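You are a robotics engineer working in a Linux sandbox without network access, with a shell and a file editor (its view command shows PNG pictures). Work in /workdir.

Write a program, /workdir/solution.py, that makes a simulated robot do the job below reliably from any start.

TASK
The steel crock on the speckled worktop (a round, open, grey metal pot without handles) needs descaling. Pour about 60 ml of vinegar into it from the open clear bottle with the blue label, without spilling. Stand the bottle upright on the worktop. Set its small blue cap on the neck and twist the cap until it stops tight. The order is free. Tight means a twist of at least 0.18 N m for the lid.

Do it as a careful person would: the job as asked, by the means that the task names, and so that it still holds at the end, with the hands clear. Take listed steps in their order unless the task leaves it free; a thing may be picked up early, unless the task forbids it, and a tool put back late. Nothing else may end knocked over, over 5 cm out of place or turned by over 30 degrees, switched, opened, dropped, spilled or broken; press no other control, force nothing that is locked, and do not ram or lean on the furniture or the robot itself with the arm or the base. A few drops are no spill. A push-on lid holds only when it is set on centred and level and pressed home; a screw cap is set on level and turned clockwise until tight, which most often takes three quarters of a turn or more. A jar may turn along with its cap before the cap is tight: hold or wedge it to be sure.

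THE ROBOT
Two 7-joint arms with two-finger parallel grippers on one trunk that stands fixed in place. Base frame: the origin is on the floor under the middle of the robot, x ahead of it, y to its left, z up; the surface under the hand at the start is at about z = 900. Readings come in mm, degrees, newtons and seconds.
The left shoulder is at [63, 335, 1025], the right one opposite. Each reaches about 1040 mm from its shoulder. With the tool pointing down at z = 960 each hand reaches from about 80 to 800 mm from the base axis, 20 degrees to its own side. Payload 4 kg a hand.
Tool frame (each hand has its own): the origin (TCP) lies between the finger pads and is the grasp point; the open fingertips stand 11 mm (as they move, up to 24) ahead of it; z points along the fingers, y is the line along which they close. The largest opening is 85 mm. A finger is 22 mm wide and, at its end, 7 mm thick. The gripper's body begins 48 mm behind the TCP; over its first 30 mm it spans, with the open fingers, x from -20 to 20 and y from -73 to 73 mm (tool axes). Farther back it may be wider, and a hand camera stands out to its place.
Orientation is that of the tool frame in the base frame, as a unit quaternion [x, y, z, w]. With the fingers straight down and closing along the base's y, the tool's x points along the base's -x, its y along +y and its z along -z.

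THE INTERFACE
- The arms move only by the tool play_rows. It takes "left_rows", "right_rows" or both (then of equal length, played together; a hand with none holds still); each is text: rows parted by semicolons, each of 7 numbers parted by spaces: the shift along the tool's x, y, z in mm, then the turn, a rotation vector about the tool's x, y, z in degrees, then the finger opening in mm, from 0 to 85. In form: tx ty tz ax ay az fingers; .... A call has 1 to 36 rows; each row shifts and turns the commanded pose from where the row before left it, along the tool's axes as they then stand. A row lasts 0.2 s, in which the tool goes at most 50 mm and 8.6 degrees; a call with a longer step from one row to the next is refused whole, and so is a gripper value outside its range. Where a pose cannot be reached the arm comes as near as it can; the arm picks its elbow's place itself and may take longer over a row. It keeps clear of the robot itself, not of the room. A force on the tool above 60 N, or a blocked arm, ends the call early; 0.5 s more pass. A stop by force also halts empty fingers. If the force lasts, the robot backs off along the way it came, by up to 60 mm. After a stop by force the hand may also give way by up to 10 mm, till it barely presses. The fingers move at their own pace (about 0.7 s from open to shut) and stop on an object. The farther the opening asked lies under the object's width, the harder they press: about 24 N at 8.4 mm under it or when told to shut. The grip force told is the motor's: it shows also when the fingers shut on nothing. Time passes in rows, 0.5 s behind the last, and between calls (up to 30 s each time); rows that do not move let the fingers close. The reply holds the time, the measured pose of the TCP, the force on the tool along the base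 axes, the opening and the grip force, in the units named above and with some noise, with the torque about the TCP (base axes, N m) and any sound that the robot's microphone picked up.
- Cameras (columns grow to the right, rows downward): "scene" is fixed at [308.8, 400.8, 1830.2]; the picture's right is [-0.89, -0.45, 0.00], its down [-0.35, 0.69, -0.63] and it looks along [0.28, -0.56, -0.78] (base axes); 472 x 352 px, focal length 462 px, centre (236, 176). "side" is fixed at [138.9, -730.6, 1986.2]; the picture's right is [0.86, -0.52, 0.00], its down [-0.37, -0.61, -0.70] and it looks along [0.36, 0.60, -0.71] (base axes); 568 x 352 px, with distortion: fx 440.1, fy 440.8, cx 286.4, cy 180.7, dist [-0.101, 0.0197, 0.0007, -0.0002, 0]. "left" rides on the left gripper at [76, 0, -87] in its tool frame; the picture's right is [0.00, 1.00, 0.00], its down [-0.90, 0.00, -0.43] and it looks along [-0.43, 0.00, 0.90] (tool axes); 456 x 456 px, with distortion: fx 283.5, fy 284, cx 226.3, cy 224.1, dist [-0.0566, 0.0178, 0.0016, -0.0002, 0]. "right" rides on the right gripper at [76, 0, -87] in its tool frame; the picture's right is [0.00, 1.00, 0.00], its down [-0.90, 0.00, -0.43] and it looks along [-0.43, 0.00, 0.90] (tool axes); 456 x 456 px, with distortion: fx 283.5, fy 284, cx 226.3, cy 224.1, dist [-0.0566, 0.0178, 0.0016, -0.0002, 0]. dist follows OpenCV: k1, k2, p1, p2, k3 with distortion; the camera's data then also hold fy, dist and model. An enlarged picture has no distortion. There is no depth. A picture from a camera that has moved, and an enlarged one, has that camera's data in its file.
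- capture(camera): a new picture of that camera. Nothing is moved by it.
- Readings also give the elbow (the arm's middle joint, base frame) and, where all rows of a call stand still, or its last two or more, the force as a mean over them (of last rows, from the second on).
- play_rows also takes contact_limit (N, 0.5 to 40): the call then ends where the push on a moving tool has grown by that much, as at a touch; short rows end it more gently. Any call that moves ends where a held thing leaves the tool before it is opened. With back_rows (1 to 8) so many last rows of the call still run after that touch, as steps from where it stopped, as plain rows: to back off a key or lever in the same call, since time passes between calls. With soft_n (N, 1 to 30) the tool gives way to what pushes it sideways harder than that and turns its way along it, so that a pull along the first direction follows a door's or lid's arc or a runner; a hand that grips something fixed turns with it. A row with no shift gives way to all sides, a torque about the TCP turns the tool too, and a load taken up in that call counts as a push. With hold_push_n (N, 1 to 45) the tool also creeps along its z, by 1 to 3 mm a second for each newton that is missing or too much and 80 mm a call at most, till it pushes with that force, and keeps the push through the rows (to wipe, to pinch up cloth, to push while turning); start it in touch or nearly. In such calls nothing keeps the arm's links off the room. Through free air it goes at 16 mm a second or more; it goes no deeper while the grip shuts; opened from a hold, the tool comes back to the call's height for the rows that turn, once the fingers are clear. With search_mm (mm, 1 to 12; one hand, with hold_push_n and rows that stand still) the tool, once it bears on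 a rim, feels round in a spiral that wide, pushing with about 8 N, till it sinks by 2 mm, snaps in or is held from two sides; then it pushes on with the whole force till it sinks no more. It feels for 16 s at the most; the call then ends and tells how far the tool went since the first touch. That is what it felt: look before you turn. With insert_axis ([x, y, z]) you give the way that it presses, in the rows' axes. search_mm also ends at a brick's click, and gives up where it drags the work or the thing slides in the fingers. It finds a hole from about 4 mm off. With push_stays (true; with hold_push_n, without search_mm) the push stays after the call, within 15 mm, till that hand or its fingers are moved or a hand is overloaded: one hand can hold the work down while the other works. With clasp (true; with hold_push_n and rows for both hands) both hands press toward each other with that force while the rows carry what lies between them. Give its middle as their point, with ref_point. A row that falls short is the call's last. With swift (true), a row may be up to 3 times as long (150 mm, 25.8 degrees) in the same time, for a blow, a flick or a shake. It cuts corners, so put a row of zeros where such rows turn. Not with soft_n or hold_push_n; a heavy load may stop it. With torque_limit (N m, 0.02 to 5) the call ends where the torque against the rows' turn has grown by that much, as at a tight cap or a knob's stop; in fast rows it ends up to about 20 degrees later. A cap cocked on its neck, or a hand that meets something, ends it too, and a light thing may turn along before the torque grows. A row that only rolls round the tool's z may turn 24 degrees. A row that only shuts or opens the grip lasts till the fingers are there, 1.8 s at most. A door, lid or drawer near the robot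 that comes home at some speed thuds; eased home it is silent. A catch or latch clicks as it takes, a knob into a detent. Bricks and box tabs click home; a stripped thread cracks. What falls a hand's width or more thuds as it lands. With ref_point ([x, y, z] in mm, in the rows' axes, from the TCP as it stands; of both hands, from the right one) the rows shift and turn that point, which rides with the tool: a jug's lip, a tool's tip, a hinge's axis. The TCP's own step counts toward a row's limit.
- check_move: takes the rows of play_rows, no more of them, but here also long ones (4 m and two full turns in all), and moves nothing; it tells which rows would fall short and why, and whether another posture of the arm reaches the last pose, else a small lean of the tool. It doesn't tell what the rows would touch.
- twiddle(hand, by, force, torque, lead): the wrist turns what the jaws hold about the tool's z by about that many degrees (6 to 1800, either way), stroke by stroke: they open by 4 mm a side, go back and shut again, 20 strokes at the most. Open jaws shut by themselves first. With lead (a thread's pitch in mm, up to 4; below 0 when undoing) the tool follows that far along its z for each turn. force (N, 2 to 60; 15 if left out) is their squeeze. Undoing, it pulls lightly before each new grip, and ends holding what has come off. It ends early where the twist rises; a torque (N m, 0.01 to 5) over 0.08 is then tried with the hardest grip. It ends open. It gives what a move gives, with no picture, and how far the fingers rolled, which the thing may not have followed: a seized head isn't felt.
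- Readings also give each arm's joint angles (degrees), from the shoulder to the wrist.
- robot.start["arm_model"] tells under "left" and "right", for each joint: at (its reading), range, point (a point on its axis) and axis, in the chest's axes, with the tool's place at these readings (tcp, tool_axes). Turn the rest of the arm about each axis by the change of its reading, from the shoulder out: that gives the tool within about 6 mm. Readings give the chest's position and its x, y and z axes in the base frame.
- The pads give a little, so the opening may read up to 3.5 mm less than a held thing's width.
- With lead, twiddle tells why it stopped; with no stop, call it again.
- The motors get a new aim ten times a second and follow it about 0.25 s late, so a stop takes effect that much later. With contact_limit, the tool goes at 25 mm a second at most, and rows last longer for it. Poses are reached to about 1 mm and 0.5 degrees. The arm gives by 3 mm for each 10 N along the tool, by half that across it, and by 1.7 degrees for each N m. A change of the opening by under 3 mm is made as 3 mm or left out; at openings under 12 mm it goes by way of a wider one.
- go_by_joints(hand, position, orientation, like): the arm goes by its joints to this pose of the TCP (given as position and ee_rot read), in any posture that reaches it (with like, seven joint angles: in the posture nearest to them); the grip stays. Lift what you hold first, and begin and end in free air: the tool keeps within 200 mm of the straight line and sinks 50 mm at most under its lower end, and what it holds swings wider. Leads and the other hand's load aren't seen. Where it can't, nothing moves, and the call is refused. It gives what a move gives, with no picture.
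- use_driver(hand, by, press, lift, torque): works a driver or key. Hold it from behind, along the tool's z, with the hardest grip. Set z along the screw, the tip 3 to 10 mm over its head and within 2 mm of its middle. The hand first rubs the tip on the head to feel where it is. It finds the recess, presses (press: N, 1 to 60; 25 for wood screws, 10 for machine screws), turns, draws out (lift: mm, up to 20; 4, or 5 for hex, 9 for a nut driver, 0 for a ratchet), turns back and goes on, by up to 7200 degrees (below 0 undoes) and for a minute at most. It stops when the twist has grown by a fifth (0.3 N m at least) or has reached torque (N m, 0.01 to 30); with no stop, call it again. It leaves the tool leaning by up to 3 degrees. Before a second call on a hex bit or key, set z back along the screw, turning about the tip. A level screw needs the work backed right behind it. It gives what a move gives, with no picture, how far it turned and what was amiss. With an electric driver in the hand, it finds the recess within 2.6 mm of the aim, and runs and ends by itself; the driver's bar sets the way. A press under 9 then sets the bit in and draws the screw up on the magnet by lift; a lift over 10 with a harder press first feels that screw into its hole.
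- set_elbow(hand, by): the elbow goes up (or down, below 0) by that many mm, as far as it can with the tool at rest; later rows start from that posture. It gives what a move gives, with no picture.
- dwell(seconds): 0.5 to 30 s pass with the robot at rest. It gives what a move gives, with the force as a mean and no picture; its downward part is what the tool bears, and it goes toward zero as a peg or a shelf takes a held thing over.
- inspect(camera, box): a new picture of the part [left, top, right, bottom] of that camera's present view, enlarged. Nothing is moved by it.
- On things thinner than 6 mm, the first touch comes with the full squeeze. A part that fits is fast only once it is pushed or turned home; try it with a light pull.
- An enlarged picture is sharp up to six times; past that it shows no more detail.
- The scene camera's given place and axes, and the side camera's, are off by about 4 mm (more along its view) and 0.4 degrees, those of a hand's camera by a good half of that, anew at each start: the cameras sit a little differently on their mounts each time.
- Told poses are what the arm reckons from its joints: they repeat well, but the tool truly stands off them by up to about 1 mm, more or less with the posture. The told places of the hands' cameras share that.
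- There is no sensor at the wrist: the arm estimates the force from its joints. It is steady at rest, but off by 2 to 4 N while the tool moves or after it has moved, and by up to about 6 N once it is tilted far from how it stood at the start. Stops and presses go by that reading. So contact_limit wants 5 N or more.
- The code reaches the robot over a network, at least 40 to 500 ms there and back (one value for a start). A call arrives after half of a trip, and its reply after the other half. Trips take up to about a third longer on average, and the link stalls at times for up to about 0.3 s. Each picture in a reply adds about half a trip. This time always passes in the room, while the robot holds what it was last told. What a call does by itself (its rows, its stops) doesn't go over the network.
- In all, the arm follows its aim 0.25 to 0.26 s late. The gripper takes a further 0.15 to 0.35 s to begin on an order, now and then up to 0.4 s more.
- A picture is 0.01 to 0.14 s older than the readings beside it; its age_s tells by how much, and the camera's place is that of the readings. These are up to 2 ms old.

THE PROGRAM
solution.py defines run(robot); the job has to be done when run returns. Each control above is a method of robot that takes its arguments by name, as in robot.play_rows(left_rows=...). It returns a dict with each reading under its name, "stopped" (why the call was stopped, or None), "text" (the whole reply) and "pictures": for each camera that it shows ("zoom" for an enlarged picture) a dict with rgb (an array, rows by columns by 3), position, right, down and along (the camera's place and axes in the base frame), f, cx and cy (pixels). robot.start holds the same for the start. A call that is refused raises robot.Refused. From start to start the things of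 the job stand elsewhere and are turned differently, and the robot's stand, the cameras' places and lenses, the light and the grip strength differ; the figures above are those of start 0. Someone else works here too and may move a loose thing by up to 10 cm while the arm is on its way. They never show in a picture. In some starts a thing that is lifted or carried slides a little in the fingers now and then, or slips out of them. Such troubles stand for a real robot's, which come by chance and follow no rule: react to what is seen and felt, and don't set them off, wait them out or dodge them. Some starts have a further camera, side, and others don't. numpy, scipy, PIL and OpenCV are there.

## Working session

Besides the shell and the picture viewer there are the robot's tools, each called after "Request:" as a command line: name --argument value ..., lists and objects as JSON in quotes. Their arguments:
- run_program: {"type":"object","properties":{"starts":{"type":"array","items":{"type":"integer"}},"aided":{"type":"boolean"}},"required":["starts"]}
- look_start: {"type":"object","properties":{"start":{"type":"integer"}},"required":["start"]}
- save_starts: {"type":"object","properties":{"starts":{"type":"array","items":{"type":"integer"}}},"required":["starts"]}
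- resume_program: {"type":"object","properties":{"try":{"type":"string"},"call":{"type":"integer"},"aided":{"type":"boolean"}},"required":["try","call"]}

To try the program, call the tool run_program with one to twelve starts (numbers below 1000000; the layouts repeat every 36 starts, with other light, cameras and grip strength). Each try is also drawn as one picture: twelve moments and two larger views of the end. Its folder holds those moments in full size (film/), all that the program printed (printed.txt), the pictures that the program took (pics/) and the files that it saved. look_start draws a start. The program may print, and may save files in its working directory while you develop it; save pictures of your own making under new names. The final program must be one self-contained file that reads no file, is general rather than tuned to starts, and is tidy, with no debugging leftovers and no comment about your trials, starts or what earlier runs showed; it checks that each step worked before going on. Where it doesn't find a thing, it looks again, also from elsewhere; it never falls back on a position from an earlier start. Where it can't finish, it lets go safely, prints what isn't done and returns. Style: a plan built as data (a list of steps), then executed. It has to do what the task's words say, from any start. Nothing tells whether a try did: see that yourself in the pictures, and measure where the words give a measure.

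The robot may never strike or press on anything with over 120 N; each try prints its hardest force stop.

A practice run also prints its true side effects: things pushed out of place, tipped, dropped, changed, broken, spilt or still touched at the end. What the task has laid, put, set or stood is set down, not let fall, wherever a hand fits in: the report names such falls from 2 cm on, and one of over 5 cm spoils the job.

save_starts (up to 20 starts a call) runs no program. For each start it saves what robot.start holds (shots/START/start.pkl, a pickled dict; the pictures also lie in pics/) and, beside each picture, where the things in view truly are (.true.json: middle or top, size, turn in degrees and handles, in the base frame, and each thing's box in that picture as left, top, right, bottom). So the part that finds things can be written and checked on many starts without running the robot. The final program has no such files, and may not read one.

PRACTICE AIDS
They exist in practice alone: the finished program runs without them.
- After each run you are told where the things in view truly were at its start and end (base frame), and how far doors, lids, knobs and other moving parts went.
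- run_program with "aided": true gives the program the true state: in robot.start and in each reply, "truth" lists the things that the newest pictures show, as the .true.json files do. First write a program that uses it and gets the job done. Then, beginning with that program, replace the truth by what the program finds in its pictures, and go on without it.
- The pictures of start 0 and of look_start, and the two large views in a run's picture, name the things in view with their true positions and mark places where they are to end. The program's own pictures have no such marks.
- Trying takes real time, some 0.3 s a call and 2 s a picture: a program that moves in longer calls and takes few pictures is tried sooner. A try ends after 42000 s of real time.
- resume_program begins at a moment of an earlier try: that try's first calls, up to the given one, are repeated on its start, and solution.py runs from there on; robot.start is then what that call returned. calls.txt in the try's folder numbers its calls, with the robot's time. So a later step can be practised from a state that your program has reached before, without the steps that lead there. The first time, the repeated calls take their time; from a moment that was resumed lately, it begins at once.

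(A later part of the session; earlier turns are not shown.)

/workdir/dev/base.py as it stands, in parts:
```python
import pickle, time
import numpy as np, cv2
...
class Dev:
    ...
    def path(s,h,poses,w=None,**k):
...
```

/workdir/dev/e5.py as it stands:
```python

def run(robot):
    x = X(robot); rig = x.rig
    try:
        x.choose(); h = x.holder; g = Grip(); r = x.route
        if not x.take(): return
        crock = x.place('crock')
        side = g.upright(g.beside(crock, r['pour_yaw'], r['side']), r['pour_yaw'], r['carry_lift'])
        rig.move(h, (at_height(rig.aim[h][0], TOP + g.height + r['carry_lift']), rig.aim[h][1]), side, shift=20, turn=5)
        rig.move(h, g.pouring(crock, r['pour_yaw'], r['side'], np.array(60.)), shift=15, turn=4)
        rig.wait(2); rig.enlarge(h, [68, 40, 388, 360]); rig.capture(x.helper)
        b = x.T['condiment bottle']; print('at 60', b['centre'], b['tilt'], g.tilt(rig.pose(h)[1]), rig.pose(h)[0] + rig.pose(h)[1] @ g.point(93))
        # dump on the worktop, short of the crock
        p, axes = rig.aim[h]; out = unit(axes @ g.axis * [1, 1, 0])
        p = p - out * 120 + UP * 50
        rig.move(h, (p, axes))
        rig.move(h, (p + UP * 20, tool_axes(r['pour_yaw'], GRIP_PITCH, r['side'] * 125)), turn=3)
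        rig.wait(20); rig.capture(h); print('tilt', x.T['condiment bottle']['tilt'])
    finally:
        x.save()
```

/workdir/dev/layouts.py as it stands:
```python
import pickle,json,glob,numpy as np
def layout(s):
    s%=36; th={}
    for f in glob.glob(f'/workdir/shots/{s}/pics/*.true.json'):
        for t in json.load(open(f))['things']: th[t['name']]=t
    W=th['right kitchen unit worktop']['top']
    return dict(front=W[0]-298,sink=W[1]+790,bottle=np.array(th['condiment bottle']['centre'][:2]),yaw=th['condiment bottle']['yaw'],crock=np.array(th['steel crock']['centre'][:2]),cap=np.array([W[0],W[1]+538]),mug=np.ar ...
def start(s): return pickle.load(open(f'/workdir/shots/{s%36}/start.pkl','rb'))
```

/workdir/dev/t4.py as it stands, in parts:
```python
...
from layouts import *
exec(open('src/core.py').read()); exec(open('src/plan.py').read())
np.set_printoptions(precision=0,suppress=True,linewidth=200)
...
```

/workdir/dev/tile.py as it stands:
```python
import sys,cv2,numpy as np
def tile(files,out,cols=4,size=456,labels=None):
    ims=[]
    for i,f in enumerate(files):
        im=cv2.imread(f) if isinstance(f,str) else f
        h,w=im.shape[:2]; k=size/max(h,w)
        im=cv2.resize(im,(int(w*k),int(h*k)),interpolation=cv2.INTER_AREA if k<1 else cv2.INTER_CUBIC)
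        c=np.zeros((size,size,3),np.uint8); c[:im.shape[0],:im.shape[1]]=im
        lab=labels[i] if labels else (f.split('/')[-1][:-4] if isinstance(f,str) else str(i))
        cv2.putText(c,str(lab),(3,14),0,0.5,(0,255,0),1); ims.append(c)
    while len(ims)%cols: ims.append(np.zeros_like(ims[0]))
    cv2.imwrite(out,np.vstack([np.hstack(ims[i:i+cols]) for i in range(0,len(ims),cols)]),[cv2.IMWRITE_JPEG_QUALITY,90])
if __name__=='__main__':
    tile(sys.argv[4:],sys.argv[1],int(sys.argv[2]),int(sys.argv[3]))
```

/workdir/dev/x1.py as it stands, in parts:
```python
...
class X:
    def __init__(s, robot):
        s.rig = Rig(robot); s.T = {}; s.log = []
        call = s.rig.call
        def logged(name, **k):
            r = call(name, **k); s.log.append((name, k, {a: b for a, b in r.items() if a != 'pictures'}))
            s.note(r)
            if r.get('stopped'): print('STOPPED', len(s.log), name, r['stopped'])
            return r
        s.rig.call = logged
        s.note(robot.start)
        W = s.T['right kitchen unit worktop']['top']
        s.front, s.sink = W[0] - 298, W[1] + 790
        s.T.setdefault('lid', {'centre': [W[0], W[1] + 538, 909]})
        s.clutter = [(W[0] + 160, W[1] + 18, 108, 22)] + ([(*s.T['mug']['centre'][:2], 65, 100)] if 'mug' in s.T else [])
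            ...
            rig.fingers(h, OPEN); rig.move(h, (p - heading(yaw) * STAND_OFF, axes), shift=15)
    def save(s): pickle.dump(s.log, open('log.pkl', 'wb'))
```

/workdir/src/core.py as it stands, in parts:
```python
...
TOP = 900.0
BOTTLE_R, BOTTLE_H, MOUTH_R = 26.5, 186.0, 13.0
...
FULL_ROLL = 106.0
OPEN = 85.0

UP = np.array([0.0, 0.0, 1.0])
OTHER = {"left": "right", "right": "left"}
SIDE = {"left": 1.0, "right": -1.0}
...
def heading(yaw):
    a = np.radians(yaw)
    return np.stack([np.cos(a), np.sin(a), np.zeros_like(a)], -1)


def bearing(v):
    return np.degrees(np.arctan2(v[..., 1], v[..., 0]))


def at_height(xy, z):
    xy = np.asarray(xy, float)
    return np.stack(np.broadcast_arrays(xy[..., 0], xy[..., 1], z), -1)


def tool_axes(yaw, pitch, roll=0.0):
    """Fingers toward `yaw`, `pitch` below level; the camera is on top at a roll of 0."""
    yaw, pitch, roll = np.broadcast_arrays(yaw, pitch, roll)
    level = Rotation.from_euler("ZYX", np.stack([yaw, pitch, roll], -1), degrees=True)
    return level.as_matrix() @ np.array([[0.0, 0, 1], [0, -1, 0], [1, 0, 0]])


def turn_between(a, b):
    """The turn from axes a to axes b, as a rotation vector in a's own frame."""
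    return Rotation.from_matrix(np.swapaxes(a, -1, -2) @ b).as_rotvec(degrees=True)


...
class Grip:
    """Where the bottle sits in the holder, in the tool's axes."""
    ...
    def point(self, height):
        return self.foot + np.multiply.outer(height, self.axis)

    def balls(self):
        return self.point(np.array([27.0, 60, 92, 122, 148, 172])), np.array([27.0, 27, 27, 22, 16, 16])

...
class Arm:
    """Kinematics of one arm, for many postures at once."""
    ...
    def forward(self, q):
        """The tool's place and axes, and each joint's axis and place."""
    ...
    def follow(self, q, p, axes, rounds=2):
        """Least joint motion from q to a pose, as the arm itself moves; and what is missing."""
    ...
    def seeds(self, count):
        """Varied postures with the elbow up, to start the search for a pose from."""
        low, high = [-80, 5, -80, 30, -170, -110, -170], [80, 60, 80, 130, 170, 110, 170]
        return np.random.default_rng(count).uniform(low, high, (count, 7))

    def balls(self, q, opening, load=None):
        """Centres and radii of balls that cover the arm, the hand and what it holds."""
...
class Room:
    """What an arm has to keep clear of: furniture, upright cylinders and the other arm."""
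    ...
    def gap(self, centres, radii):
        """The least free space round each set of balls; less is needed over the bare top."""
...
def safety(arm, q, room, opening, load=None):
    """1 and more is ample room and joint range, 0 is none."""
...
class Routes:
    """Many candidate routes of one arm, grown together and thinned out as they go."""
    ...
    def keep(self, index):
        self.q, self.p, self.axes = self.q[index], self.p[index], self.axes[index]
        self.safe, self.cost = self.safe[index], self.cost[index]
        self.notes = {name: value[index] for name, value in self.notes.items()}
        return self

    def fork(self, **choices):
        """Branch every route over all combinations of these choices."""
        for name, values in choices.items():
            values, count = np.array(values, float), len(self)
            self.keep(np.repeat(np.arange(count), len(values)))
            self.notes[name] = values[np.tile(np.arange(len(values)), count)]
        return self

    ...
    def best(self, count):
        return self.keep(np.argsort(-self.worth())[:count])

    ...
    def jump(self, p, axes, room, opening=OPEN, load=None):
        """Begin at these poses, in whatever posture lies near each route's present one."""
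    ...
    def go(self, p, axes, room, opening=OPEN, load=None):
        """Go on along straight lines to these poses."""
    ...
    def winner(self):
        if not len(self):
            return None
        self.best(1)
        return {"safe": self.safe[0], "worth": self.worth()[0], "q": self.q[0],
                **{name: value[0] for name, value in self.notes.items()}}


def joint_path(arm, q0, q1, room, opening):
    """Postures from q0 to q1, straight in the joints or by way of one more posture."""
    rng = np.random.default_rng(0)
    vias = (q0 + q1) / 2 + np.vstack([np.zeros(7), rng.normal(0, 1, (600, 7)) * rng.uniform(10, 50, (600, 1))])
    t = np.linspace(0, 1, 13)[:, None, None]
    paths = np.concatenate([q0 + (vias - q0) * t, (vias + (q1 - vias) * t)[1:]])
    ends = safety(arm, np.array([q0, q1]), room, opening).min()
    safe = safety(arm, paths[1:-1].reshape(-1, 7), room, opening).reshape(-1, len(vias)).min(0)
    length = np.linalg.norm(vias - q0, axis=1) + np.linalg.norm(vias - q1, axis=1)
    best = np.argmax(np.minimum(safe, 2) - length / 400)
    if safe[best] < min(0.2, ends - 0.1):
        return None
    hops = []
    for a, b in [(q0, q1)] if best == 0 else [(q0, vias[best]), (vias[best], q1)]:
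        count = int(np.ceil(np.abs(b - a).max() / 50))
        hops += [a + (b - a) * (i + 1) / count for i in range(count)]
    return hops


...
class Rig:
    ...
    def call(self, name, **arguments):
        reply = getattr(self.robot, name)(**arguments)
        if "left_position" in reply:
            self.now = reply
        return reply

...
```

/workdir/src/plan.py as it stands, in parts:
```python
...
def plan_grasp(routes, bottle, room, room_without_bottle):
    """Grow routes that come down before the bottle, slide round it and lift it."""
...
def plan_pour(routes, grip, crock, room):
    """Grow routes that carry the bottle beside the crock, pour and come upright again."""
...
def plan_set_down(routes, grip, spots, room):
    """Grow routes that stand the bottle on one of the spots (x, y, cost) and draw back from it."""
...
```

Request:
run_program --starts '[0,1]' --aided true

```text
start 0: the program ran to its end; ended at 23 s after 7 calls; force stops 0; side effects: none; picture: runs/012_start0/film.png
truly, at the start (base frame, mm): condiment bottle middle [510.0, -167.0, 993.0], turned -23.0 degrees; steel crock middle [858.0, 102.0, 962.0], turned 113.0 degrees; right kitchen unit worktop top [630.0, -568.0, 900.0], turned -90.0 degrees; mug middle [473.0, -407.0, 944.0], turned 79.0 degrees
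truly, at the end (base frame, mm): condiment bottle middle [510.0, -167.0, 993.0], turned -23.0 degrees; steel crock middle [858.0, 102.0, 962.0], turned 113.0 degrees; right kitchen unit worktop top [630.0, -568.0, 900.0], turned -90.0 degrees; spice jar middle [730.0, 200.0, 1554.0], turned -101.0 degrees; spice jar middle [750.0, 150.0, 1554.0], turned -96.0 degrees; preserving jar middle [740.0, 90.0, 1577.0], turned -86.0 degrees; tumbler middle [730.0, -241.0, 1558.0], turned 11.0 degrees; tumbler middle [730.0, -65.0, 1558.0], turned 112.0 degrees; preserving jar middle [750.0, 440.0, 1555.0], turned -101.0 degrees; wine glass middle [730.0, -320.0, 1600.0], turned -14.0 degrees; tap spout middle [792.0, 499.0, 1172.0], turned to 0.0 degrees (shut 0.0, open 60.0); wine glass middle [730.0, -405.0, 1600.0], turned 57.0 degrees; tumbler middle [730.0, -153.0, 1558.0], turned 172.0 degrees; mug middle [473.0, -407.0, 944.0], turned 79.0 degrees; tumbler middle [840.0, -65.0, 1558.0], turned -80.0 degrees; wine glass middle [730.0, -490.0, 1600.0], turned -109.0 degrees
truly, parts that move: top kitchen unit pan drawer slides from 0 (shut) to 475 (open) mm: 0 at the start, 0 to 0 on the way, 0 at the end; tap spout turns from 0 (shut) to 60 (open) degrees: 0 at the start, 0 to 0 on the way, 0 at the end
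left {'safe': 1.15, 'grasp_yaw': -75.0, 'pour_yaw': -45.0, 'side': -1.0, 'carry_lift': 35.0}
watch [ 450.  -420.  1400.    -0.4] 0.0 [-39.4   9.3   9.3  99.4 -84.1  99.1 109.6]
park True [-40.3   9.3   8.2  99.2 -83.9  98.9 109.3]
swing False [23.4 -0.6  6.  97.3 24.1 13.8 84.9] [-19.6  38.  -50.4 120.1  68.5 -39.5 -16.4]

start 1: the program ran to its end; ended at 84 s after 28 calls; force stops 0; side effects: vinegar tipped; spilled 66 ml or g; vinegar is still touched; something was spilt; picture: runs/012_start1/film.png
truly, at the start (base frame, mm): condiment bottle middle [318.0, -163.0, 993.0], turned 171.0 degrees; steel crock middle [744.0, -206.0, 962.0], turned 109.0 degrees; right kitchen unit worktop top [580.0, -518.0, 900.0], turned -90.0 degrees; lid middle [580.0, 20.0, 909.0], turned -90.0 degrees; mug middle [423.0, -516.0, 944.0], turned 80.0 degrees; tumbler middle [680.0, -15.0, 1558.0], turned 113.0 degrees
truly, at the end (base frame, mm): condiment bottle middle [524.0, -282.0, 1074.0], turned -15.0 degrees; steel crock middle [744.0, -206.0, 962.0], turned 109.0 degrees; right kitchen unit worktop top [580.0, -518.0, 900.0], turned -90.0 degrees; mug middle [423.0, -516.0, 944.0], turned 80.0 degrees; whisk middle [842.0, -555.0, 1231.0], turned -90.0 degrees; plate middle [740.0, -500.0, 911.0], turned -90.0 degrees; lid middle [580.0, 20.0, 909.0], turned -90.0 degrees; skimmer middle [842.0, -650.0, 1219.0], turned -90.0 degrees; dishwasher program dial middle [283.0, -105.0, 777.0], turned to 0.0 degrees (shut 0.0, open 240.0); ladle middle [844.0, -740.0, 1216.0], turned -90.0 degrees; wine glass middle [680.0, -440.0, 1600.0], turned -109.0 degrees
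truly, parts that move: top kitchen unit pan drawer slides from 0 (shut) to 475 (open) mm: 0 at the start, 0 to 0 on the way, 0 at the end; dishwasher program dial turns from 0 (shut) to 240 (open) degrees: 0 at the start, 0 to 0 on the way, 0 at the end
left {'safe': 1.15, 'grasp_yaw': -105.0, 'pour_yaw': -75.0, 'side': -1.0, 'carry_lift': 35.0}
watch [ 450.  -540.  1300.    -0.5] 0.0 [-59.5  25.1  -1.9  95.  -75.4 100.4 122.2]
park True [-58.4  25.1  -0.2  94.8 -75.7 101.1 122.1]
swing True [-21.3  40.5 -52.2 116.3 109.9 -52.5 -41.4] [-22.1  41.5 -53.7 116.2 110.7 -51.4 -41.7]
lift True 51.7 27.8 slid -0.4 0
at 60 [640.0, -245.0, 1040.0] 59 59.0797960793521 [ 639.8 -245.2 1039.7]
tilt 122
```

```bash
cd /workdir; cat runs/012_start0/calls.txt; python3 - <<'EOF'
import pickle,numpy as np
np.set_printoptions(precision=1,suppress=True,linewidth=200)
for r in ('012_start0','012_start1'):
  for n,k,v in pickle.load(open(f'runs/{r}/log.pkl','rb')):
    if n=='go_by_joints': h=k['hand']; print(v['t'],np.array(k['position']),v[h+'_position'],np.array(k['like']),v[h+'_joint angles'],v['stopped'],[a for a in v if not a.startswith(('left','right','chest'))])
EOF
```

```text
1 6.3 s go_by_joints
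2 9.5 s go_by_joints
3 12.3 s go_by_joints
4 15.2 s go_by_joints
5 19.0 s go_by_joints
6 22.4 s go_by_joints
6.3 [ 564.6 -479.3 1276.9] [564.8, -479.3, 1276.6] [ -7.8   3.7  12.4  72.7  -5.8  65.5 139.1] [-8.4, 3.7, 11.7, 72.7, -5.8, 65.4, 139.3] None ['stopped', 'text', 't', 'truth']
9.5 [ 348.6 -926.4 1423.5] [348.7, -927.1, 1424.0] [-43.1   6.8  25.2  74.7 -11.6  22.4 126.2] [-42.9, 6.9, 25.7, 74.2, -12.2, 22.9, 126.8] None ['stopped', 'text', 't', 'truth']
12.3 [ 505.6 -652.9 1214.5] [505.9, -652.4, 1215.1] [-41.2   8.   17.3  87.  -47.8  60.8 117.9] [-43.9, 7.9, 14.0, 87.0, -47.2, 60.2, 117.5] None ['stopped', 'text', 't', 'truth']
15.2 [ 500.1 -355.9 1318. ] [500.2, -355.8, 1318.5] [-39.4   9.3   9.3  99.4 -84.1  99.1 109.6] [-40.3, 9.3, 8.2, 99.2, -83.9, 98.9, 109.3] None ['stopped', 'text', 't', 'truth']
19.0 [ 549.6  147.7 1230.9] [550.0, 147.8, 1230.7] [ 22.3   4.4  -4.4  79.1  11.9  61.8 115.1] [27.8, 4.4, 1.7, 79.1, 11.4, 61.9, 115.7] None ['stopped', 'text', 't', 'truth']
22.4 [ 640.8  177.1 1306.3] [641.1, 177.4, 1306.6] [12.4 -0.2 -5.  96.8 23.3 14.  85.7] [23.4, -0.6, 6.0, 97.3, 24.1, 13.8, 84.9] None ['stopped', 'text', 't', 'truth']
4.9 [ 496.4 -352.9 1245.1] [497.1, -352.8, 1244.9] [ 39.3  -0.6  41.7  75.6   1.3  80.2 143.3] [46.5, -0.8, 48.7, 75.6, 1.7, 80.3, 143.4] None ['stopped', 'text', 't', 'truth']
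7.8 [ 542.4 -651.9 1299. ] [542.5, -652.5, 1299.0] [  4.6   5.2  41.3  75.3  -1.8  51.7 137.3] [2.2, 5.1, 38.6, 75.3, -1.5, 51.5, 137.1] None ['stopped', 'text', 't', 'truth']
10.3 [ 345.1 -948.4 1383.3] [345.4, -948.0, 1383.2] [-30.   11.1  40.9  75.   -5.   23.1 131.2] [-30.7, 11.0, 40.0, 74.8, -4.7, 23.4, 130.8] None ['stopped', 'text', 't', 'truth']
13.2 [ 467.4 -723.5 1106.8] [467.3, -723.3, 1106.6] [-44.8  18.1  19.5  85.  -40.2  61.8 126.7] [-45.7, 17.9, 18.1, 85.2, -39.7, 61.3, 126.5] None ['stopped', 'text', 't', 'truth']
16.1 [ 501.6 -481.4 1214.9] [501.6, -481.6, 1214.9] [-59.5  25.1  -1.9  95.  -75.4 100.4 122.2] [-58.4, 25.1, -0.2, 94.8, -75.7, 101.1, 122.1] None ['stopped', 'text', 't', 'truth']
19.6 [ 469.3   23.2 1170.1] [469.1, 23.5, 1170.4] [ 22.3  10.9 -17.7  77.    3.8  68.9 109.7] [24.5, 10.6, -14.9, 77.1, 3.1, 68.8, 110.3] None ['stopped', 'text', 't', 'truth']
22.6 [ 519.    -9.5 1148.6] [519.2, -9.8, 1148.6] [ 10.    7.1 -28.5  99.6   5.8  26.7  80.2] [10.1, 7.1, -28.4, 99.4, 5.7, 27.0, 80.3] None ['stopped', 'text', 't', 'truth']
25.6 [ 501.6  -15.9 1163.7] [501.8, -16.0, 1163.8] [ -2.4   3.3 -39.4 122.3   7.8 -15.5  50.6] [-1.0, 3.1, -37.9, 122.1, 9.0, -15.1, 49.4] None ['stopped', 'text', 't', 'truth']
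28.2 [ 500.5  -64.3 1141.4] [500.3, -64.4, 1141.6] [ -8.9  16.  -44.2 120.2  42.1 -27.4  19.8] [-8.9, 15.9, -44.2, 120.3, 41.8, -27.4, 20.1] None ['stopped', 'text', 't', 'truth']
30.9 [ 440.4  -89.8 1112.4] [440.3, -89.4, 1112.3] [-15.5  28.8 -48.9 118.2  76.4 -39.4 -10.9] [-15.8, 28.8, -49.5, 118.4, 76.0, -39.0, -10.6] None ['stopped', 'text', 't', 'truth']
33.5 [ 346.5  -56.7 1078. ] [346.3, -56.5, 1078.3] [-22.1  41.5 -53.7 116.2 110.7 -51.4 -41.7] [-21.3, 40.5, -52.2, 116.3, 109.9, -52.5, -41.4] None ['stopped', 'text', 't', 'truth']
```

```bash
cd /workdir; ls -la --time-style=full-iso runs/012_start0 runs/012_start1 | head -30; python3 - <<'EOF'
s=open('dev/x1.py').read()
s=s.replace("            r = call(name, **k); s.log","            t0 = time.time()\n            try: r = call(name, **k)\n            except robot.Refused as e: print('REFUSED', name, k, e); raise\n            s.spent[name] = s.spent.get(name, 0) + time.time() - t0\n            s.log")
s=s.replace("s.log = []","s.log = []; s.spent = {}").replace("import pickle","import pickle, time")
s=s.replace("def save(s): pickle","def save(s): print({k: round(v) for k, v in s.spent.items()}); pickle")
open('dev/x1.py','w').write(s)
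s=open('src/core.py').read()
s=s.replace("np.minimum(safe, 2) - length / 400","np.minimum(safe, 1.2) - length / 200")
open('src/core.py','w').write(s)
EOF
cat src/core.py src/picture.py src/plan.py dev/x1.py dev/e5.py > solution.py; python3 -c "import solution"
```

```text
runs/012_start0:
total 1500
drwxr-xr-x  4 agent agent    4096 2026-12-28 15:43:02.810330252 +0000 .
drwxr-xr-x 21 agent agent    4096 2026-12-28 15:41:55.910327430 +0000 ..
-rw-r--r--  1 agent agent     130 1970-01-01 00:00:00.000000000 +0000 calls.txt
drwxr-xr-x  2 agent agent    4096 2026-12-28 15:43:02.802330251 +0000 film
-rw-r--r--  1 agent agent 1451025 1970-01-01 00:00:00.000000000 +0000 film.png
-rw-r--r--  1 agent agent   20594 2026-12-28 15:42:51.857048389 +0000 log.pkl
drwxr-xr-x  2 agent agent    4096 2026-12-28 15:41:55.738684200 +0000 pics
-rw-r--r--  1 agent agent     324 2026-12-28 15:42:51.853879787 +0000 printed.txt
-rw-r--r--  1 agent agent   29934 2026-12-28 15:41:55.280011302 +0000 solution.py

runs/012_start1:
total 1808
drwxr-xr-x  4 agent agent    4096 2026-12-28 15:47:41.398342002 +0000 .
drwxr-xr-x 21 agent agent    4096 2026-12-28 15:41:55.910327430 +0000 ..
-rw-r--r--  1 agent agent     558 1970-01-01 00:00:00.000000000 +0000 calls.txt
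drwxr-xr-x  2 agent agent    4096 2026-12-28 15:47:41.386342002 +0000 film
-rw-r--r--  1 agent agent 1699593 1970-01-01 00:00:00.000000000 +0000 film.png
-rw-r--r--  1 agent agent   91113 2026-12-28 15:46:46.179710899 +0000 log.pkl
drwxr-xr-x  2 agent agent    4096 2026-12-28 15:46:46.169815562 +0000 pics
-rw-r--r--  1 agent agent     445 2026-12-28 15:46:46.174339673 +0000 printed.txt
-rw-r--r--  1 agent agent   29934 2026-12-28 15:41:55.918471959 +0000 solution.py
```

Request:
run_program --starts '[0,2,3,4]' --aided true

```text
start 0: the program ran to its end; ended at 87 s after 32 calls; force stops 0; side effects: vinegar tipped; spilled 66 ml or g; vinegar is still touched; something was spilt; picture: runs/013_start0/film.png
truly, at the start (base frame, mm): condiment bottle middle [510.0, -167.0, 993.0], turned -23.0 degrees; steel crock middle [858.0, 102.0, 962.0], turned 113.0 degrees; right kitchen unit worktop top [630.0, -568.0, 900.0], turned -90.0 degrees; mug middle [473.0, -407.0, 944.0], turned 79.0 degrees
truly, at the end (base frame, mm): condiment bottle middle [704.0, -73.0, 1075.0], turned -74.0 degrees; steel crock middle [858.0, 102.0, 962.0], turned 113.0 degrees; right kitchen unit worktop top [630.0, -568.0, 900.0], turned -90.0 degrees; lid middle [630.0, -30.0, 909.0], turned -90.0 degrees; tumbler middle [730.0, -241.0, 1558.0], turned 11.0 degrees; wine glass middle [730.0, -320.0, 1600.0], turned -14.0 degrees; wine glass middle [730.0, -405.0, 1600.0], turned 57.0 degrees; tumbler middle [730.0, -153.0, 1558.0], turned 172.0 degrees; mug middle [473.0, -407.0, 944.0], turned 79.0 degrees; wine glass middle [730.0, -490.0, 1600.0], turned -109.0 degrees; highball glass middle [840.0, -241.0, 1578.0], turned 23.0 degrees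; tumbler middle [730.0, -65.0, 1558.0], turned 112.0 degrees
truly, parts that move: tap spout turns from 0 (shut) to 60 (open) degrees: 0 at the start, 0 to 0 on the way, 0 at the end; tap lever turns from 0 (shut) to 40 (open) degrees: 0 at the start, 0 to 0 on the way, 0 at the end; dishwasher program dial turns from 0 (shut) to 240 (open) degrees: 0 at the start, 0 to 0 on the way, 0 at the end
left {'safe': 1.15, 'grasp_yaw': -75.0, 'pour_yaw': -45.0, 'side': -1.0, 'carry_lift': 35.0}
watch [ 450.  -420.  1400.    -0.4] 0.0 [-39.4   9.3   9.3  99.4 -84.1  99.1 109.6]
park True [-38.1   9.3  10.9  99.2 -84.1  99.5 109.5]
swing True [-20.1  38.1 -51.1 120.1  68.5 -39.  -16.4] [-19.6  38.  -50.4 120.1  68.5 -39.5 -16.4]
lift True 51.1 23.7 slid -35.3 0
lift True 51.1 24.2 slid 0.0 0
at 60 [787.0, 16.0, 1040.0] 59 58.817437806363586 [ 787.    16.2 1039.9]
tilt 122
{'go_by_joints': 55, 'play_rows': 158, 'capture': 13, 'dwell': 83, 'inspect': 4}

start 2: the program ran to its end; ended at 80 s after 25 calls; force stops 0; side effects: vinegar tipped; spilled 66 ml or g; vinegar is still touched; something was spilt; picture: runs/013_start2/film.png
truly, at the start (base frame, mm): condiment bottle middle [405.0, 34.0, 993.0], turned 174.0 degrees; steel crock middle [722.0, -141.0, 962.0], turned 163.0 degrees; right kitchen unit worktop top [580.0, -518.0, 900.0], turned -90.0 degrees; lid middle [580.0, 20.0, 909.0], turned -90.0 degrees
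truly, at the end (base frame, mm): condiment bottle middle [502.0, -217.0, 1074.0], turned 20.0 degrees; steel crock middle [722.0, -141.0, 962.0], turned 163.0 degrees; right kitchen unit worktop top [580.0, -518.0, 900.0], turned -90.0 degrees; mug middle [423.0, -484.0, 944.0], turned 79.0 degrees; lid middle [580.0, 20.0, 909.0], turned -90.0 degrees; wine glass middle [680.0, -440.0, 1600.0], turned -109.0 degrees; skimmer middle [842.0, -650.0, 1219.0], turned -90.0 degrees; whisk middle [842.0, -555.0, 1231.0], turned -90.0 degrees; plate middle [740.0, -500.0, 911.0], turned -90.0 degrees; ladle middle [844.0, -740.0, 1216.0], turned -90.0 degrees; wine glass middle [680.0, -355.0, 1600.0], turned 57.0 degrees
truly, parts that move: tap spout turns from 0 (shut) to 60 (open) degrees: 0 at the start, 0 to 0 on the way, 0 at the end; tap lever turns from 0 (shut) to 40 (open) degrees: 0 at the start, 0 to 0 on the way, 0 at the end
left {'safe': 1.15, 'grasp_yaw': -90.0, 'pour_yaw': -75.0, 'side': -1.0, 'carry_lift': 35.0}
watch [ 450.  -660.  1400.    -0.7] 0.0 [ -76.9   71.1 -122.4   40.7   14.2   99.8   55.4]
park True [-75.1  48.2 -41.4  41.3 -55.2 111.7  84.8]
swing True [-53.2  38.  -48.8 118.7 122.3 -66.9 -42.8] [-54.2  39.  -50.9 118.5 123.4 -65.6 -43.8]
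lift True 51.7 28.7 slid -0.3 0
at 60 [618.0, -180.0, 1041.0] 59 58.85280995735237 [ 617.9 -180.1 1040.6]
tilt 122
{'go_by_joints': 68, 'play_rows': 125, 'capture': 9, 'dwell': 84, 'inspect': 4}

start 3: the program ran to its end; ended at 69 s after 23 calls; force stops 0; side effects: vinegar tipped; spilled 66 ml or g; vinegar is still touched; something was spilt; picture: runs/013_start3/film.png
truly, at the start (base frame, mm): condiment bottle middle [529.0, -381.0, 993.0], turned 68.0 degrees; steel crock middle [749.0, 23.0, 962.0], turned -120.0 degrees; right kitchen unit worktop top [630.0, -518.0, 900.0], turned -90.0 degrees; mug middle [473.0, -522.0, 944.0], turned 79.0 degrees; lid middle [630.0, 20.0, 909.0], turned -90.0 degrees
truly, at the end (base frame, mm): condiment bottle middle [705.0, -205.0, 1073.0], turned -146.0 degrees; steel crock middle [749.0, 23.0, 962.0], turned -120.0 degrees; right kitchen unit worktop top [630.0, -518.0, 900.0], turned -90.0 degrees; wine glass middle [730.0, -355.0, 1600.0], turned 57.0 degrees; wine glass middle [730.0, -440.0, 1600.0], turned -109.0 degrees; wine glass middle [730.0, -270.0, 1600.0], turned -14.0 degrees; tumbler middle [730.0, -191.0, 1558.0], turned 11.0 degrees; lid middle [630.0, 20.0, 909.0], turned -90.0 degrees; plate middle [790.0, -500.0, 911.0], turned -90.0 degrees; tumbler middle [730.0, -103.0, 1558.0], turned 172.0 degrees; whisk middle [892.0, -555.0, 1231.0], turned -90.0 degrees; champagne flute middle [840.0, -270.0, 1610.0], turned 126.0 degrees; highball glass middle [840.0, -191.0, 1578.0], turned 23.0 degrees; mug middle [473.0, -522.0, 944.0], turned 79.0 degrees; tumbler middle [730.0, -15.0, 1558.0], turned 112.0 degrees; highball glass middle [840.0, -103.0,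 1578.0], turned 116.0 degrees
truly, parts that move: dishwasher program dial turns from 0 (shut) to 240 (open) degrees: 0 at the start, 0 to 0 on the way, 0 at the end; top kitchen unit pan drawer slides from 0 (shut) to 475 (open) mm: 0 at the start, 0 to 0 on the way, 0 at the end
left {'safe': 1.15, 'grasp_yaw': -45.0, 'pour_yaw': -15.0, 'side': -1.0, 'carry_lift': 35.0}
watch [ 350.  -660.  1400.    -0.7] 0.0 [ 76.2 -58.6  90.1  65.3 -30.2  94.9  77.4]
REFUSED go_by_joints {'hand': 'right', 'position': [466.4835747686292, -771.1017965015997, 1640.1378094698616], 'like': [81.13816749966533, -57.984186626297785, 61.21334727035907, 53.93376267094969, -18.609655830062582, 30.484963053184728, 96.3956463231637], 'orientation': [0.4372464201960565, 0.13111906152493003, 0.8775191580097218, 0.14691319565125555]} it found no way there; nothing moved
park False [ 82.6 -32.6  67.9  64.7 -11.6  71.3 133. ]
swing True [ 92.6  40.1  39.2 104.  -18.7 -33.  -10.9] [ 93.6  40.5  40.9 104.  -17.5 -32.3 -12.9]
lift True 51.6 39.4 slid 0.3 0
at 60 [731.0, -86.0, 1040.0] 59 59.02015481753082 [ 731.6  -87.2 1039.6]
tilt 122
{'go_by_joints': 42, 'play_rows': 110, 'capture': 9, 'dwell': 86, 'inspect': 3}

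start 4: the program ran to its end; ended at 84 s after 25 calls; force stops 0; side effects: vinegar tipped; spilled 66 ml or g; vinegar is still touched; something was spilt; picture: runs/013_start4/film.png
truly, at the start (base frame, mm): condiment bottle middle [501.0, -462.0, 993.0], turned 36.0 degrees; steel crock middle [730.0, -202.0, 962.0], turned -123.0 degrees; right kitchen unit worktop top [630.0, -518.0, 900.0], turned -90.0 degrees; lid middle [630.0, 20.0, 909.0], turned -90.0 degrees; mug middle [473.0, -603.0, 944.0], turned 79.0 degrees
truly, at the end (base frame, mm): condiment bottle middle [576.0, -379.0, 1075.0], turned -157.0 degrees; steel crock middle [730.0, -202.0, 962.0], turned -123.0 degrees; right kitchen unit worktop top [630.0, -518.0, 900.0], turned -90.0 degrees; mug middle [473.0, -603.0, 944.0], turned 79.0 degrees; plate middle [790.0, -500.0, 911.0], turned -90.0 degrees; whisk middle [892.0, -555.0, 1231.0], turned -90.0 degrees; skimmer middle [892.0, -650.0, 1219.0], turned -90.0 degrees
truly, parts that move: dishwasher program dial turns from 0 (shut) to 240 (open) degrees: 0 at the start, 0 to 0 on the way, 0 at the end; top kitchen unit pan drawer slides from 0 (shut) to 475 (open) mm: 0 at the start, 0 to 0 on the way, 0 at the end
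left {'safe': 1.15, 'grasp_yaw': -60.0, 'pour_yaw': -45.0, 'side': -1.0, 'carry_lift': 35.0}
watch [ 350.  -540.  1300.    -0.5] 180.0 [ -85.3   10.4  -49.    67.5  -27.9   97.1 -106.7]
park True [ -83.2    9.6  -45.3   68.   -29.2   97.2 -105.4]
swing True [ 42.7  43.6 -30.7  94.1 -15.3 -36.9  31.7] [ 42.3  43.8 -31.5  94.1 -15.4 -37.2  32.4]
lift True 51.6 32.6 slid -0.3 0
at 60 [658.0, -290.0, 1040.0] 59 58.85587340007927 [ 659.2 -289.2 1040. ]
tilt 122
{'go_by_joints': 62, 'play_rows': 122, 'capture': 13, 'dwell': 87, 'inspect': 5}
```

```bash
cd /workdir; ls runs/013_start*/pics/*zoom.png runs/012_start1/pics/*zoom.png; python3 dev/tile.py v/a.jpg 5 380 $(for r in 013_start0 012_start1 013_start2 013_start3 013_start4; do ls runs/$r/pics/*zoom.png | head -1; done) $(for r in 013_start0 012_start1 013_start2 013_start3 013_start4; do ls runs/$r/pics/*zoom.png | tail -1; done)
```

```text
runs/012_start1/pics/023_zoom.png
runs/012_start1/pics/031_zoom.png
runs/013_start0/pics/017_zoom.png
runs/013_start0/pics/036_zoom.png
runs/013_start2/pics/019_zoom.png
runs/013_start2/pics/027_zoom.png
runs/013_start3/pics/016_zoom.png
runs/013_start3/pics/024_zoom.png
runs/013_start4/pics/020_zoom.png
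runs/013_start4/pics/028_zoom.png
```

View /workdir/v/a.jpg

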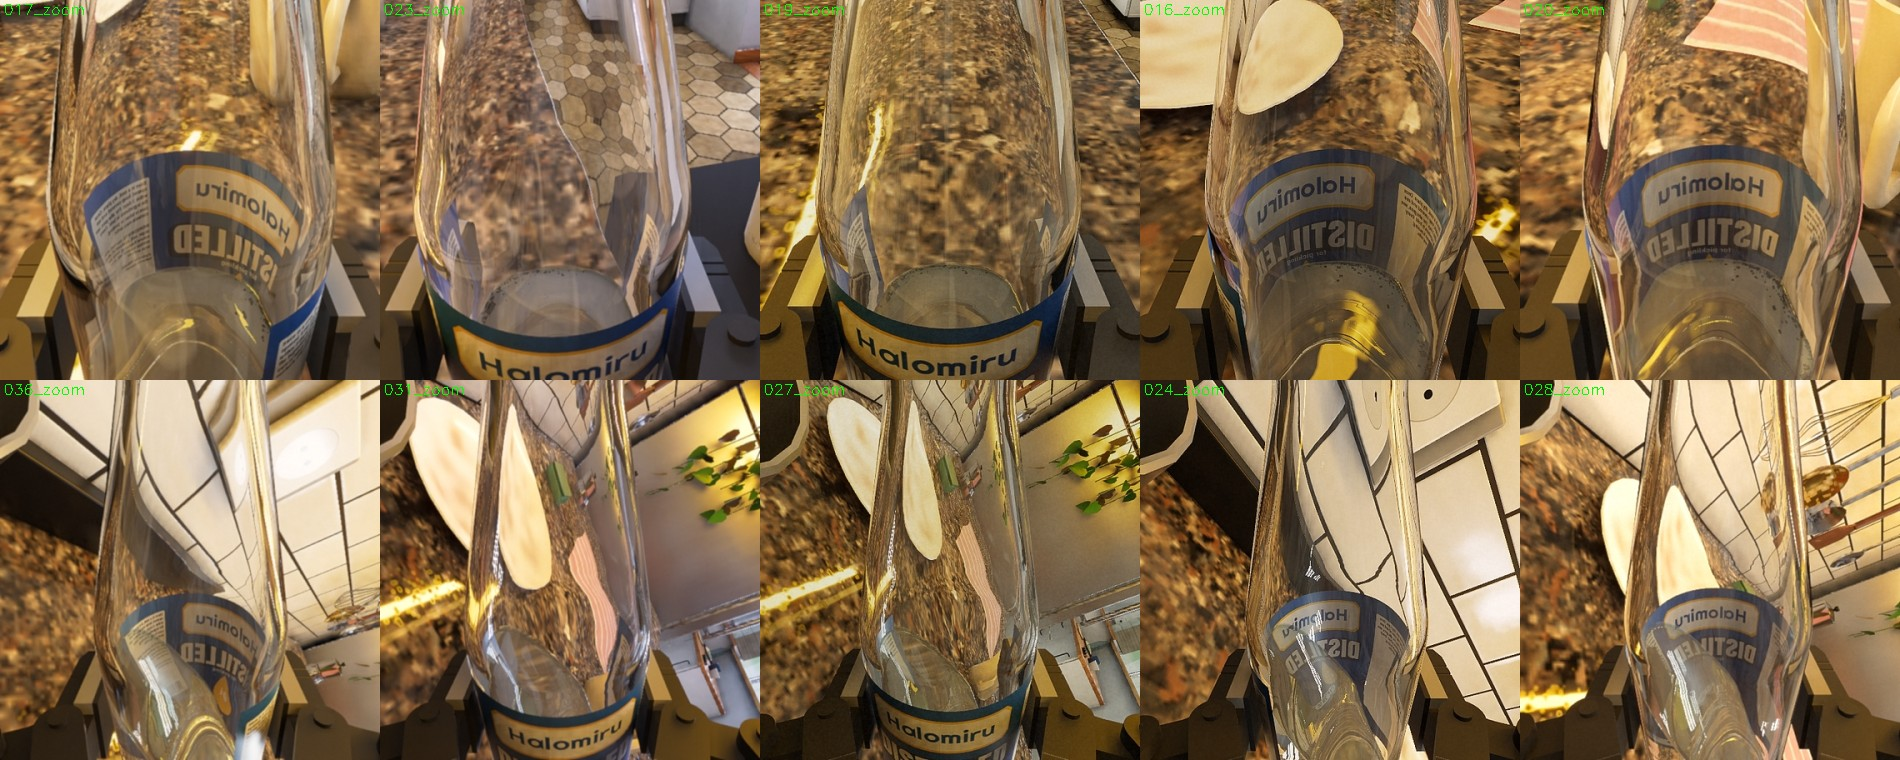

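```bash
cd /workdir; cat >> src/plan.py <<'EOF'

def upright_tool(xy, z, yaw, pitch=90.0):
    return at_height(xy, z), tool_axes(yaw, pitch)


def plan_fetch(routes, cap, room, pitch=90.0):
    """Grow routes that come down on the cap and lift it."""
    routes.fork(cap_yaw=np.arange(-180, 180, 30))
    routes.jump(*upright_tool(cap, TOP + 170, routes["cap_yaw"], pitch), room, CAP_OPEN)
    routes.go(at_height(cap, TOP + CAP_GRIP + 12), routes.axes, room, CAP_OPEN)
    return routes.go(at_height(cap, TOP + 170), routes.axes, room, CAP_OPEN)


def plan_twist(routes, spot, room):
    """Grow routes that carry the cap over the neck, with room for the wrist to roll."""
    routes.fork(neck_yaw=np.arange(-180, 180, 30))
    routes.keep(np.abs(turn_between(routes.axes, tool_axes(routes["neck_yaw"], 90.0))[:, 2]) < 125)
    legs = [lambda: (at_height(routes.p, TOP + BOTTLE_H + 60), routes.axes),
            lambda: upright_tool(spot, TOP + BOTTLE_H + 60, routes["neck_yaw"]),
            lambda: upright_tool(spot, TOP + BOTTLE_H + 10, routes["neck_yaw"])]
    for leg in legs:
        if len(routes):
            routes.go(*leg(), room, CAP_OPEN)
    routes.cost += np.abs(routes.q[:, 6]) / 500
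    return routes
EOF
python3 - <<'EOF'
s=open('/workdir/src/core.py').read()
s=s.replace("OPEN = 85.0\n","OPEN, CAP_OPEN = 85.0, 56.0\nCAP_GRIP = 26.0\n")
open('/workdir/src/core.py','w').write(s)
EOF
cat > dev/t5.py <<'EOF'
import sys,time; sys.path.insert(0,'dev')
from layouts import *
exec(open('src/core.py').read()); exec(open('src/plan.py').read())
np.set_printoptions(precision=0,suppress=True,linewidth=200)
for s in map(int,sys.argv[1:]):
    L=layout(s); st=start(s); out=[]
    cyl=[(*L['crock'],58,125),(*L['plate'],108,22)]+([(*L['mug'],65,100)] if L['mug'] is not None else [])
    capc=[(*L['cap'],16,18)]
    for h in SIDE:
        t=time.time()
        arm=Arm(st,h); o=Arm(st,OTHER[h]); r0=Room(L['front'],L['sink'],cyl+capc); r1=Room(L['front'],L['sink'],cyl+capc+[(*L['bottle'],27,186)])
        r=plan_grasp(Routes(arm,arm.seeds(40)),L['bottle'],r1,r0)
        r=plan_pour(r.best(40),Grip(),L['crock'],r0)
        w=r.winner()
        f=plan_fetch(Routes(o,o.seeds(20)),L['cap'],Room(L['front'],L['sink'],cyl)); nf=len(f)
        spots=np.array([(x,y,0) for x in L['front']+np.array([100,160,220]) for y in np.arange(-400,L['sink']-110,60)])
        spots=spots[[min(np.hypot(p[0]-c[0],p[1]-c[1])-c[2] for c in cyl+capc)>110 for p in spots]]
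        r=plan_set_down(Routes(arm,w['q']),Grip(),spots,r0); n3=len(r); r.best(200)
        res='-'; tries=0
        for i in range(0,len(r) if nf else 0):
            if any((r['spot'][i]==r['spot'][j]).all() for j in range(i)): continue
            tries+=1
            c,rad=arm.balls(r['trace'][i,-2],53); keep=np.r_[0:12]
            room=Room(L['front'],L['sink'],cyl+[(*r['spot'][i,:2],27,150)],(c[0],rad))
            f=plan_fetch(Routes(o,o.seeds(20)),L['cap'],room).best(20)
            room=Room(L['front'],L['sink'],cyl,(c[0][keep],rad[keep]))
            g=plan_twist(f,r['spot'][i,:2],room).winner()
            if g is not None: res=f"spot {r['spot'][i]} yaw {r['stand_yaw'][i]} safe {r.safe[i]:.2f} {g['safe']:.2f} q {g['q']}"; break
        print(s,h,'cap',L['cap'],nf,n3,tries,res,'%.1fs'%(time.time()-t))
EOF
python3 dev/t5.py 0 1 2 3 4 5 10 12 15 24
```

```text
0 left cap [630. -30.] 0 198 0 - 1.7s
0 right cap [630. -30.] 0 72 0 - 1.5s
1 left cap [580.  20.] 155 187 24 - 3.0s
1 right cap [580.  20.] 157 155 24 - 2.5s
2 left cap [580.  20.] 155 182 27 - 3.1s
2 right cap [580.  20.] 157 222 27 - 3.5s
3 left cap [630.  20.] 0 157 0 - 1.8s
3 right cap [630.  20.] 0 187 0 - 1.4s
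4 left cap [630.  20.] 0 341 0 - 1.6s
4 right cap [630.  20.] 0 201 0 - 1.4s
5 left cap [580.  20.] 0 186 0 - 1.4s
5 right cap [580.  20.] 0 43 0 - 1.2s
10 left cap [680.  70.] 0 326 0 - 1.7s
10 right cap [680.  70.] 0 274 0 - 1.5s
12 left cap [580.  70.] 0 180 0 - 1.2s
12 right cap [580.  70.] 162 111 18 - 2.5s
15 left cap [680.  70.] 0 151 0 - 1.7s
15 right cap [680.  70.] 0 205 0 - 1.4s
24 left cap [630.  20.] 0 291 0 - 1.2s
24 right cap [630.  20.] 0 189 0 - 1.2s
```

```bash
cd /workdir; cat > dev/t6.py <<'EOF'
import sys,time; sys.path.insert(0,'dev')
from layouts import *
exec(open('src/core.py').read()); exec(open('src/plan.py').read())
np.set_printoptions(precision=0,suppress=True,linewidth=200)
L=layout(0); st=start(0); arm=Arm(st,'left')
room=Room(L['front'],L['sink'])
for xy in (L['cap'],[480,-30],[540,-30],[400,-30]):
  for z in (930,1000,1070,1096,1146):
    q,m=arm.follow(arm.seeds(20),*map(lambda a:np.broadcast_to(a,(20,)+np.shape(a)),upright_tool(xy,z,0.)),30); q=(q+180)%360-180
    s=safety(arm,q,room,56); i=np.argmax(np.where(m<2,s,-9)); c,r=arm.balls(q[i],56)
    g=[room.gap(c[:,k:k+1],r[k:k+1])[0] for k in range(len(r))]
    print(xy,z,q[i],m[i].round(1),s[i].round(2),np.argmin(g),np.min(g).round(),arm.forward(q[i])[3][0,[3,5]].ravel())
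EOF
python3 dev/t6.py; grep -o '"name": "[a-z ]*"' shots/*/pics/*.true.json | cut -d: -f3 | sort | uniq -c
```

```text
[630. -30.] 930 [ 21.  66. -59.  31.  52.  96. -47.] 0.0 1.4 23 31.0 [ 420.  201. 1201.  630.  -30. 1239.]
[630. -30.] 1000 [ 35.  62.  34.  12. -31. 108. -28.] 0.0 0.75 7 96.0 [ 368.  118. 1218.  630.  -30. 1309.]
[630. -30.] 1070 [  46.   63.  -77.  -25.  -90. -119.  163.] 47.0 -2.93 7 32.0 [ 329.   71. 1219.  588.   -9. 1378.]
[630. -30.] 1096 [  27.   59.  -85.   14. -104. -119.  137.] 52.6 -0.36 7 9.0 [ 383.  177. 1248.  581.   -9. 1406.]
[630. -30.] 1146 [  47.   53.  -58.   -7.  -93. -138.  161.] 198.1 -2.34 7 83.0 [ 293.   95. 1285.  474.  -55. 1494.]
[480, -30] 930 [  22.   44.  -37.   72. -154.  -72.  121.] 0.0 1.4 23 31.0 [ 330.  230. 1332.  480.  -30. 1239.]
[480, -30] 1000 [ 35.  36. -11.  65.   6.  80. -45.] 0.0 3.54 23 101.0 [ 266.  193. 1366.  480.  -30. 1309.]
[480, -30] 1070 [ 35.  35. -13.  54.   8.  92. -45.] 0.0 2.32 7 101.0 [ 263.  197. 1369.  480.  -30. 1379.]
[480, -30] 1096 [ 45.  35.  12.  49.  -7.  97. -37.] 0.0 1.83 7 89.0 [ 233.  162. 1370.  480.  -30. 1405.]
[480, -30] 1146 [ 43.  37.   7.  36.  -4. 108. -39.] 0.0 0.74 7 77.0 [ 250.  162. 1361.  480.  -30. 1455.]
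[540, -30] 930 [  15.   57.  -60.   59. -134.  -85.  117.] 0.0 1.4 23 31.0 [ 399.  250. 1261.  540.  -30. 1239.]
[540, -30] 1000 [ 33.  43.  -8.  51.   6.  86. -40.] 0.0 2.92 23 101.0 [ 304.  176. 1332.  540.  -30. 1309.]
[540, -30] 1070 [ 33.  44. -11.  37.   7.  99. -40.] 0.0 1.58 7 55.0 [ 306.  174. 1329.  540.  -30. 1379.]
[540, -30] 1096 [ 34.  45. -12.  30.   9. 105. -40.] 0.0 0.97 7 37.0 [ 311.  169. 1322.  540.  -30. 1405.]
[540, -30] 1146 [  45.   56.  -82.  -14.  -88. -125.  152.] 8.6 -1.81 7 25.0 [ 309.   94. 1269.  533.  -25. 1455.]
[400, -30] 930 [ 28.  35. -30.  86.  19.  65. -62.] 0.0 1.4 23 31.0 [ 272.  224. 1373.  400.  -30. 1239.]
[400, -30] 1000 [ 48.  27.   3.  79.  -1.  74. -45.] 0.0 4.14 23 101.0 [ 193.  189. 1399.  400.  -30. 1309.]
[400, -30] 1070 [ 44.  26.  -4.  69.   2.  85. -48.] 0.0 2.95 23 171.0 [ 195.  207. 1404.  400.  -30. 1379.]
[400, -30] 1096 [ 42.  26.  -7.  64.   3.  90. -49.] 0.0 2.48 7 165.0 [ 198.  211. 1404.  400.  -30. 1405.]
[400, -30] 1146 [ 40.  27. -12.  54.   6. 100. -50.] 0.0 1.52 7 157.0 [ 207.  212. 1401.  400.  -30. 1455.]
    144  "condiment bottle"
     96  "lid"
     88  "mug"
    144  "right kitchen unit worktop"
    144  "steel crock"
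     20  "tumbler"
```

```bash
cd /workdir; python3 - <<'EOF'
s=open('/workdir/src/plan.py').read()
a=s.index('def plan_fetch'); b=s.index('def plan_twist')
s=s[:a]+'''def plan_fetch(routes, cap, room, pitch=90.0):
    """Grow routes that come down on the cap and lift it."""
    routes.fork(cap_yaw=np.arange(-180, 180, 30), veer=[-45, 0, 45])
    inward = heading(bearing(routes.arm.point[0, :2] - cap) + routes["veer"])
    routes.notes["above"] = at_height(cap, TOP + 200) + inward * 140
    routes.cost += np.abs(routes["veer"]) / 500
    routes.jump(routes["above"], tool_axes(routes["cap_yaw"], pitch), room, CAP_OPEN)
    for z in CAP_HOVER, CAP_GRIP + 8, CAP_HOVER:
        routes.go(at_height(cap, TOP + z), routes.axes, room, CAP_OPEN)
    return routes.go(routes["above"], routes.axes, room, CAP_OPEN)


'''+s[b:]
s=s.replace("BOTTLE_H + 60","BOTTLE_H + NECK_HOVER")
open('/workdir/src/plan.py','w').write(s)
s=open('/workdir/src/core.py').read()
s=s.replace("CAP_GRIP = 26.0\n","CAP_GRIP, CAP_HOVER, NECK_HOVER = 26.0, 70.0, 50.0\n")
open('/workdir/src/core.py','w').write(s)
EOF
sed -i 's/np.array(\[100,160,220\])/np.array([70,110,150,190])/' dev/t5.py; python3 dev/t5.py 0 1 2 3 4 5 10 12 15 24
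```

```text
0 left cap [630. -30.] 316 294 3 spot [ 482. -220.    0.] yaw -75.0 safe 1.50 0.96 q [32. 17. 25. 78. -7. 86. -8.] 2.1s
0 right cap [630. -30.] 313 99 1 spot [482.  80.   0.] yaw 75.0 safe 1.48 0.84 q [35. 25.  8. 66. -3. 90.  2.] 1.7s
1 left cap [580.  20.] 324 240 3 spot [ 392. -340.    0.] yaw -90.0 safe 1.50 0.46 q [-22.   4. -22.  94.   1.  83.   0.] 1.6s
1 right cap [580.  20.] 311 201 17 spot [432. -40.   0.] yaw -45.0 safe 1.50 1.00 q [ 22.  38. -51.  56.  29.  98.  -3.] 5.4s
2 left cap [580.  20.] 323 237 3 spot [ 392. -280.    0.] yaw -90.0 safe 1.50 1.27 q [32.  3. 25. 95. -1. 83. -7.] 1.9s
2 right cap [580.  20.] 311 283 1 spot [392.  80.   0.] yaw 90.0 safe 1.50 1.49 q [ -4.  25. -64.  80.  22.  89.   2.] 1.9s
3 left cap [630.  20.] 39 174 1 spot [ 482. -340.    0.] yaw -45.0 safe 1.50 0.42 q [ -46.   38.  -87.   78. -142.  -97.   -5.] 2.2s
3 right cap [630.  20.] 43 237 3 spot [482.  20.   0.] yaw -15.0 safe 1.50 0.42 q [  11.   41.  -62.   56. -144. -100.    1.] 2.2s
4 left cap [630.  20.] 318 457 1 spot [ 482. -400.    0.] yaw -60.0 safe 1.50 1.12 q [-32.  19. -32.  78.  10.  86.   0.] 2.2s
4 right cap [630.  20.] 318 258 19 spot [482. -40.   0.] yaw -45.0 safe 1.50 0.69 q [  29.   39.  -32.   45. -160.  -99.    8.] 6.2s
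5 left cap [580.  20.] 0 233 0 - 1.6s
5 right cap [580.  20.] 0 46 0 - 1.3s
10 left cap [680.  70.] 0 418 0 - 1.9s
10 right cap [680.  70.] 129 337 5 spot [492. -40.   0.] yaw 75.0 safe 1.50 0.67 q [43. 38.  7. 43. -4. 99. 22.] 3.0s
12 left cap [580.  70.] 321 204 3 spot [392.  80.   0.] yaw -90.0 safe 1.50 1.07 q [ 31.  36. -44.  55.  25.  97.  -6.] 2.1s
12 right cap [580.  70.] 303 168 1 spot [472. 200.   0.] yaw 15.0 safe 1.50 1.50 q [-15.  23. -51.  77.  18.  88.  -4.] 1.9s
15 left cap [680.  70.] 0 174 0 - 1.9s
15 right cap [680.  70.] 312 278 1 spot [572. 200.   0.] yaw 15.0 safe 1.50 1.26 q [  6.  32. -18.  56.   9.  94.  10.] 2.1s
24 left cap [630.  20.] 318 383 1 spot [ 482. -400.    0.] yaw -75.0 safe 1.50 1.33 q [-14.  16.  -7.  78.   2.  86.   8.] 1.8s
24 right cap [630.  20.] 317 260 22 spot [482. -40.   0.] yaw -45.0 safe 1.50 0.69 q [  29.   39.  -32.   45. -160.  -99.    8.] 6.0s
```

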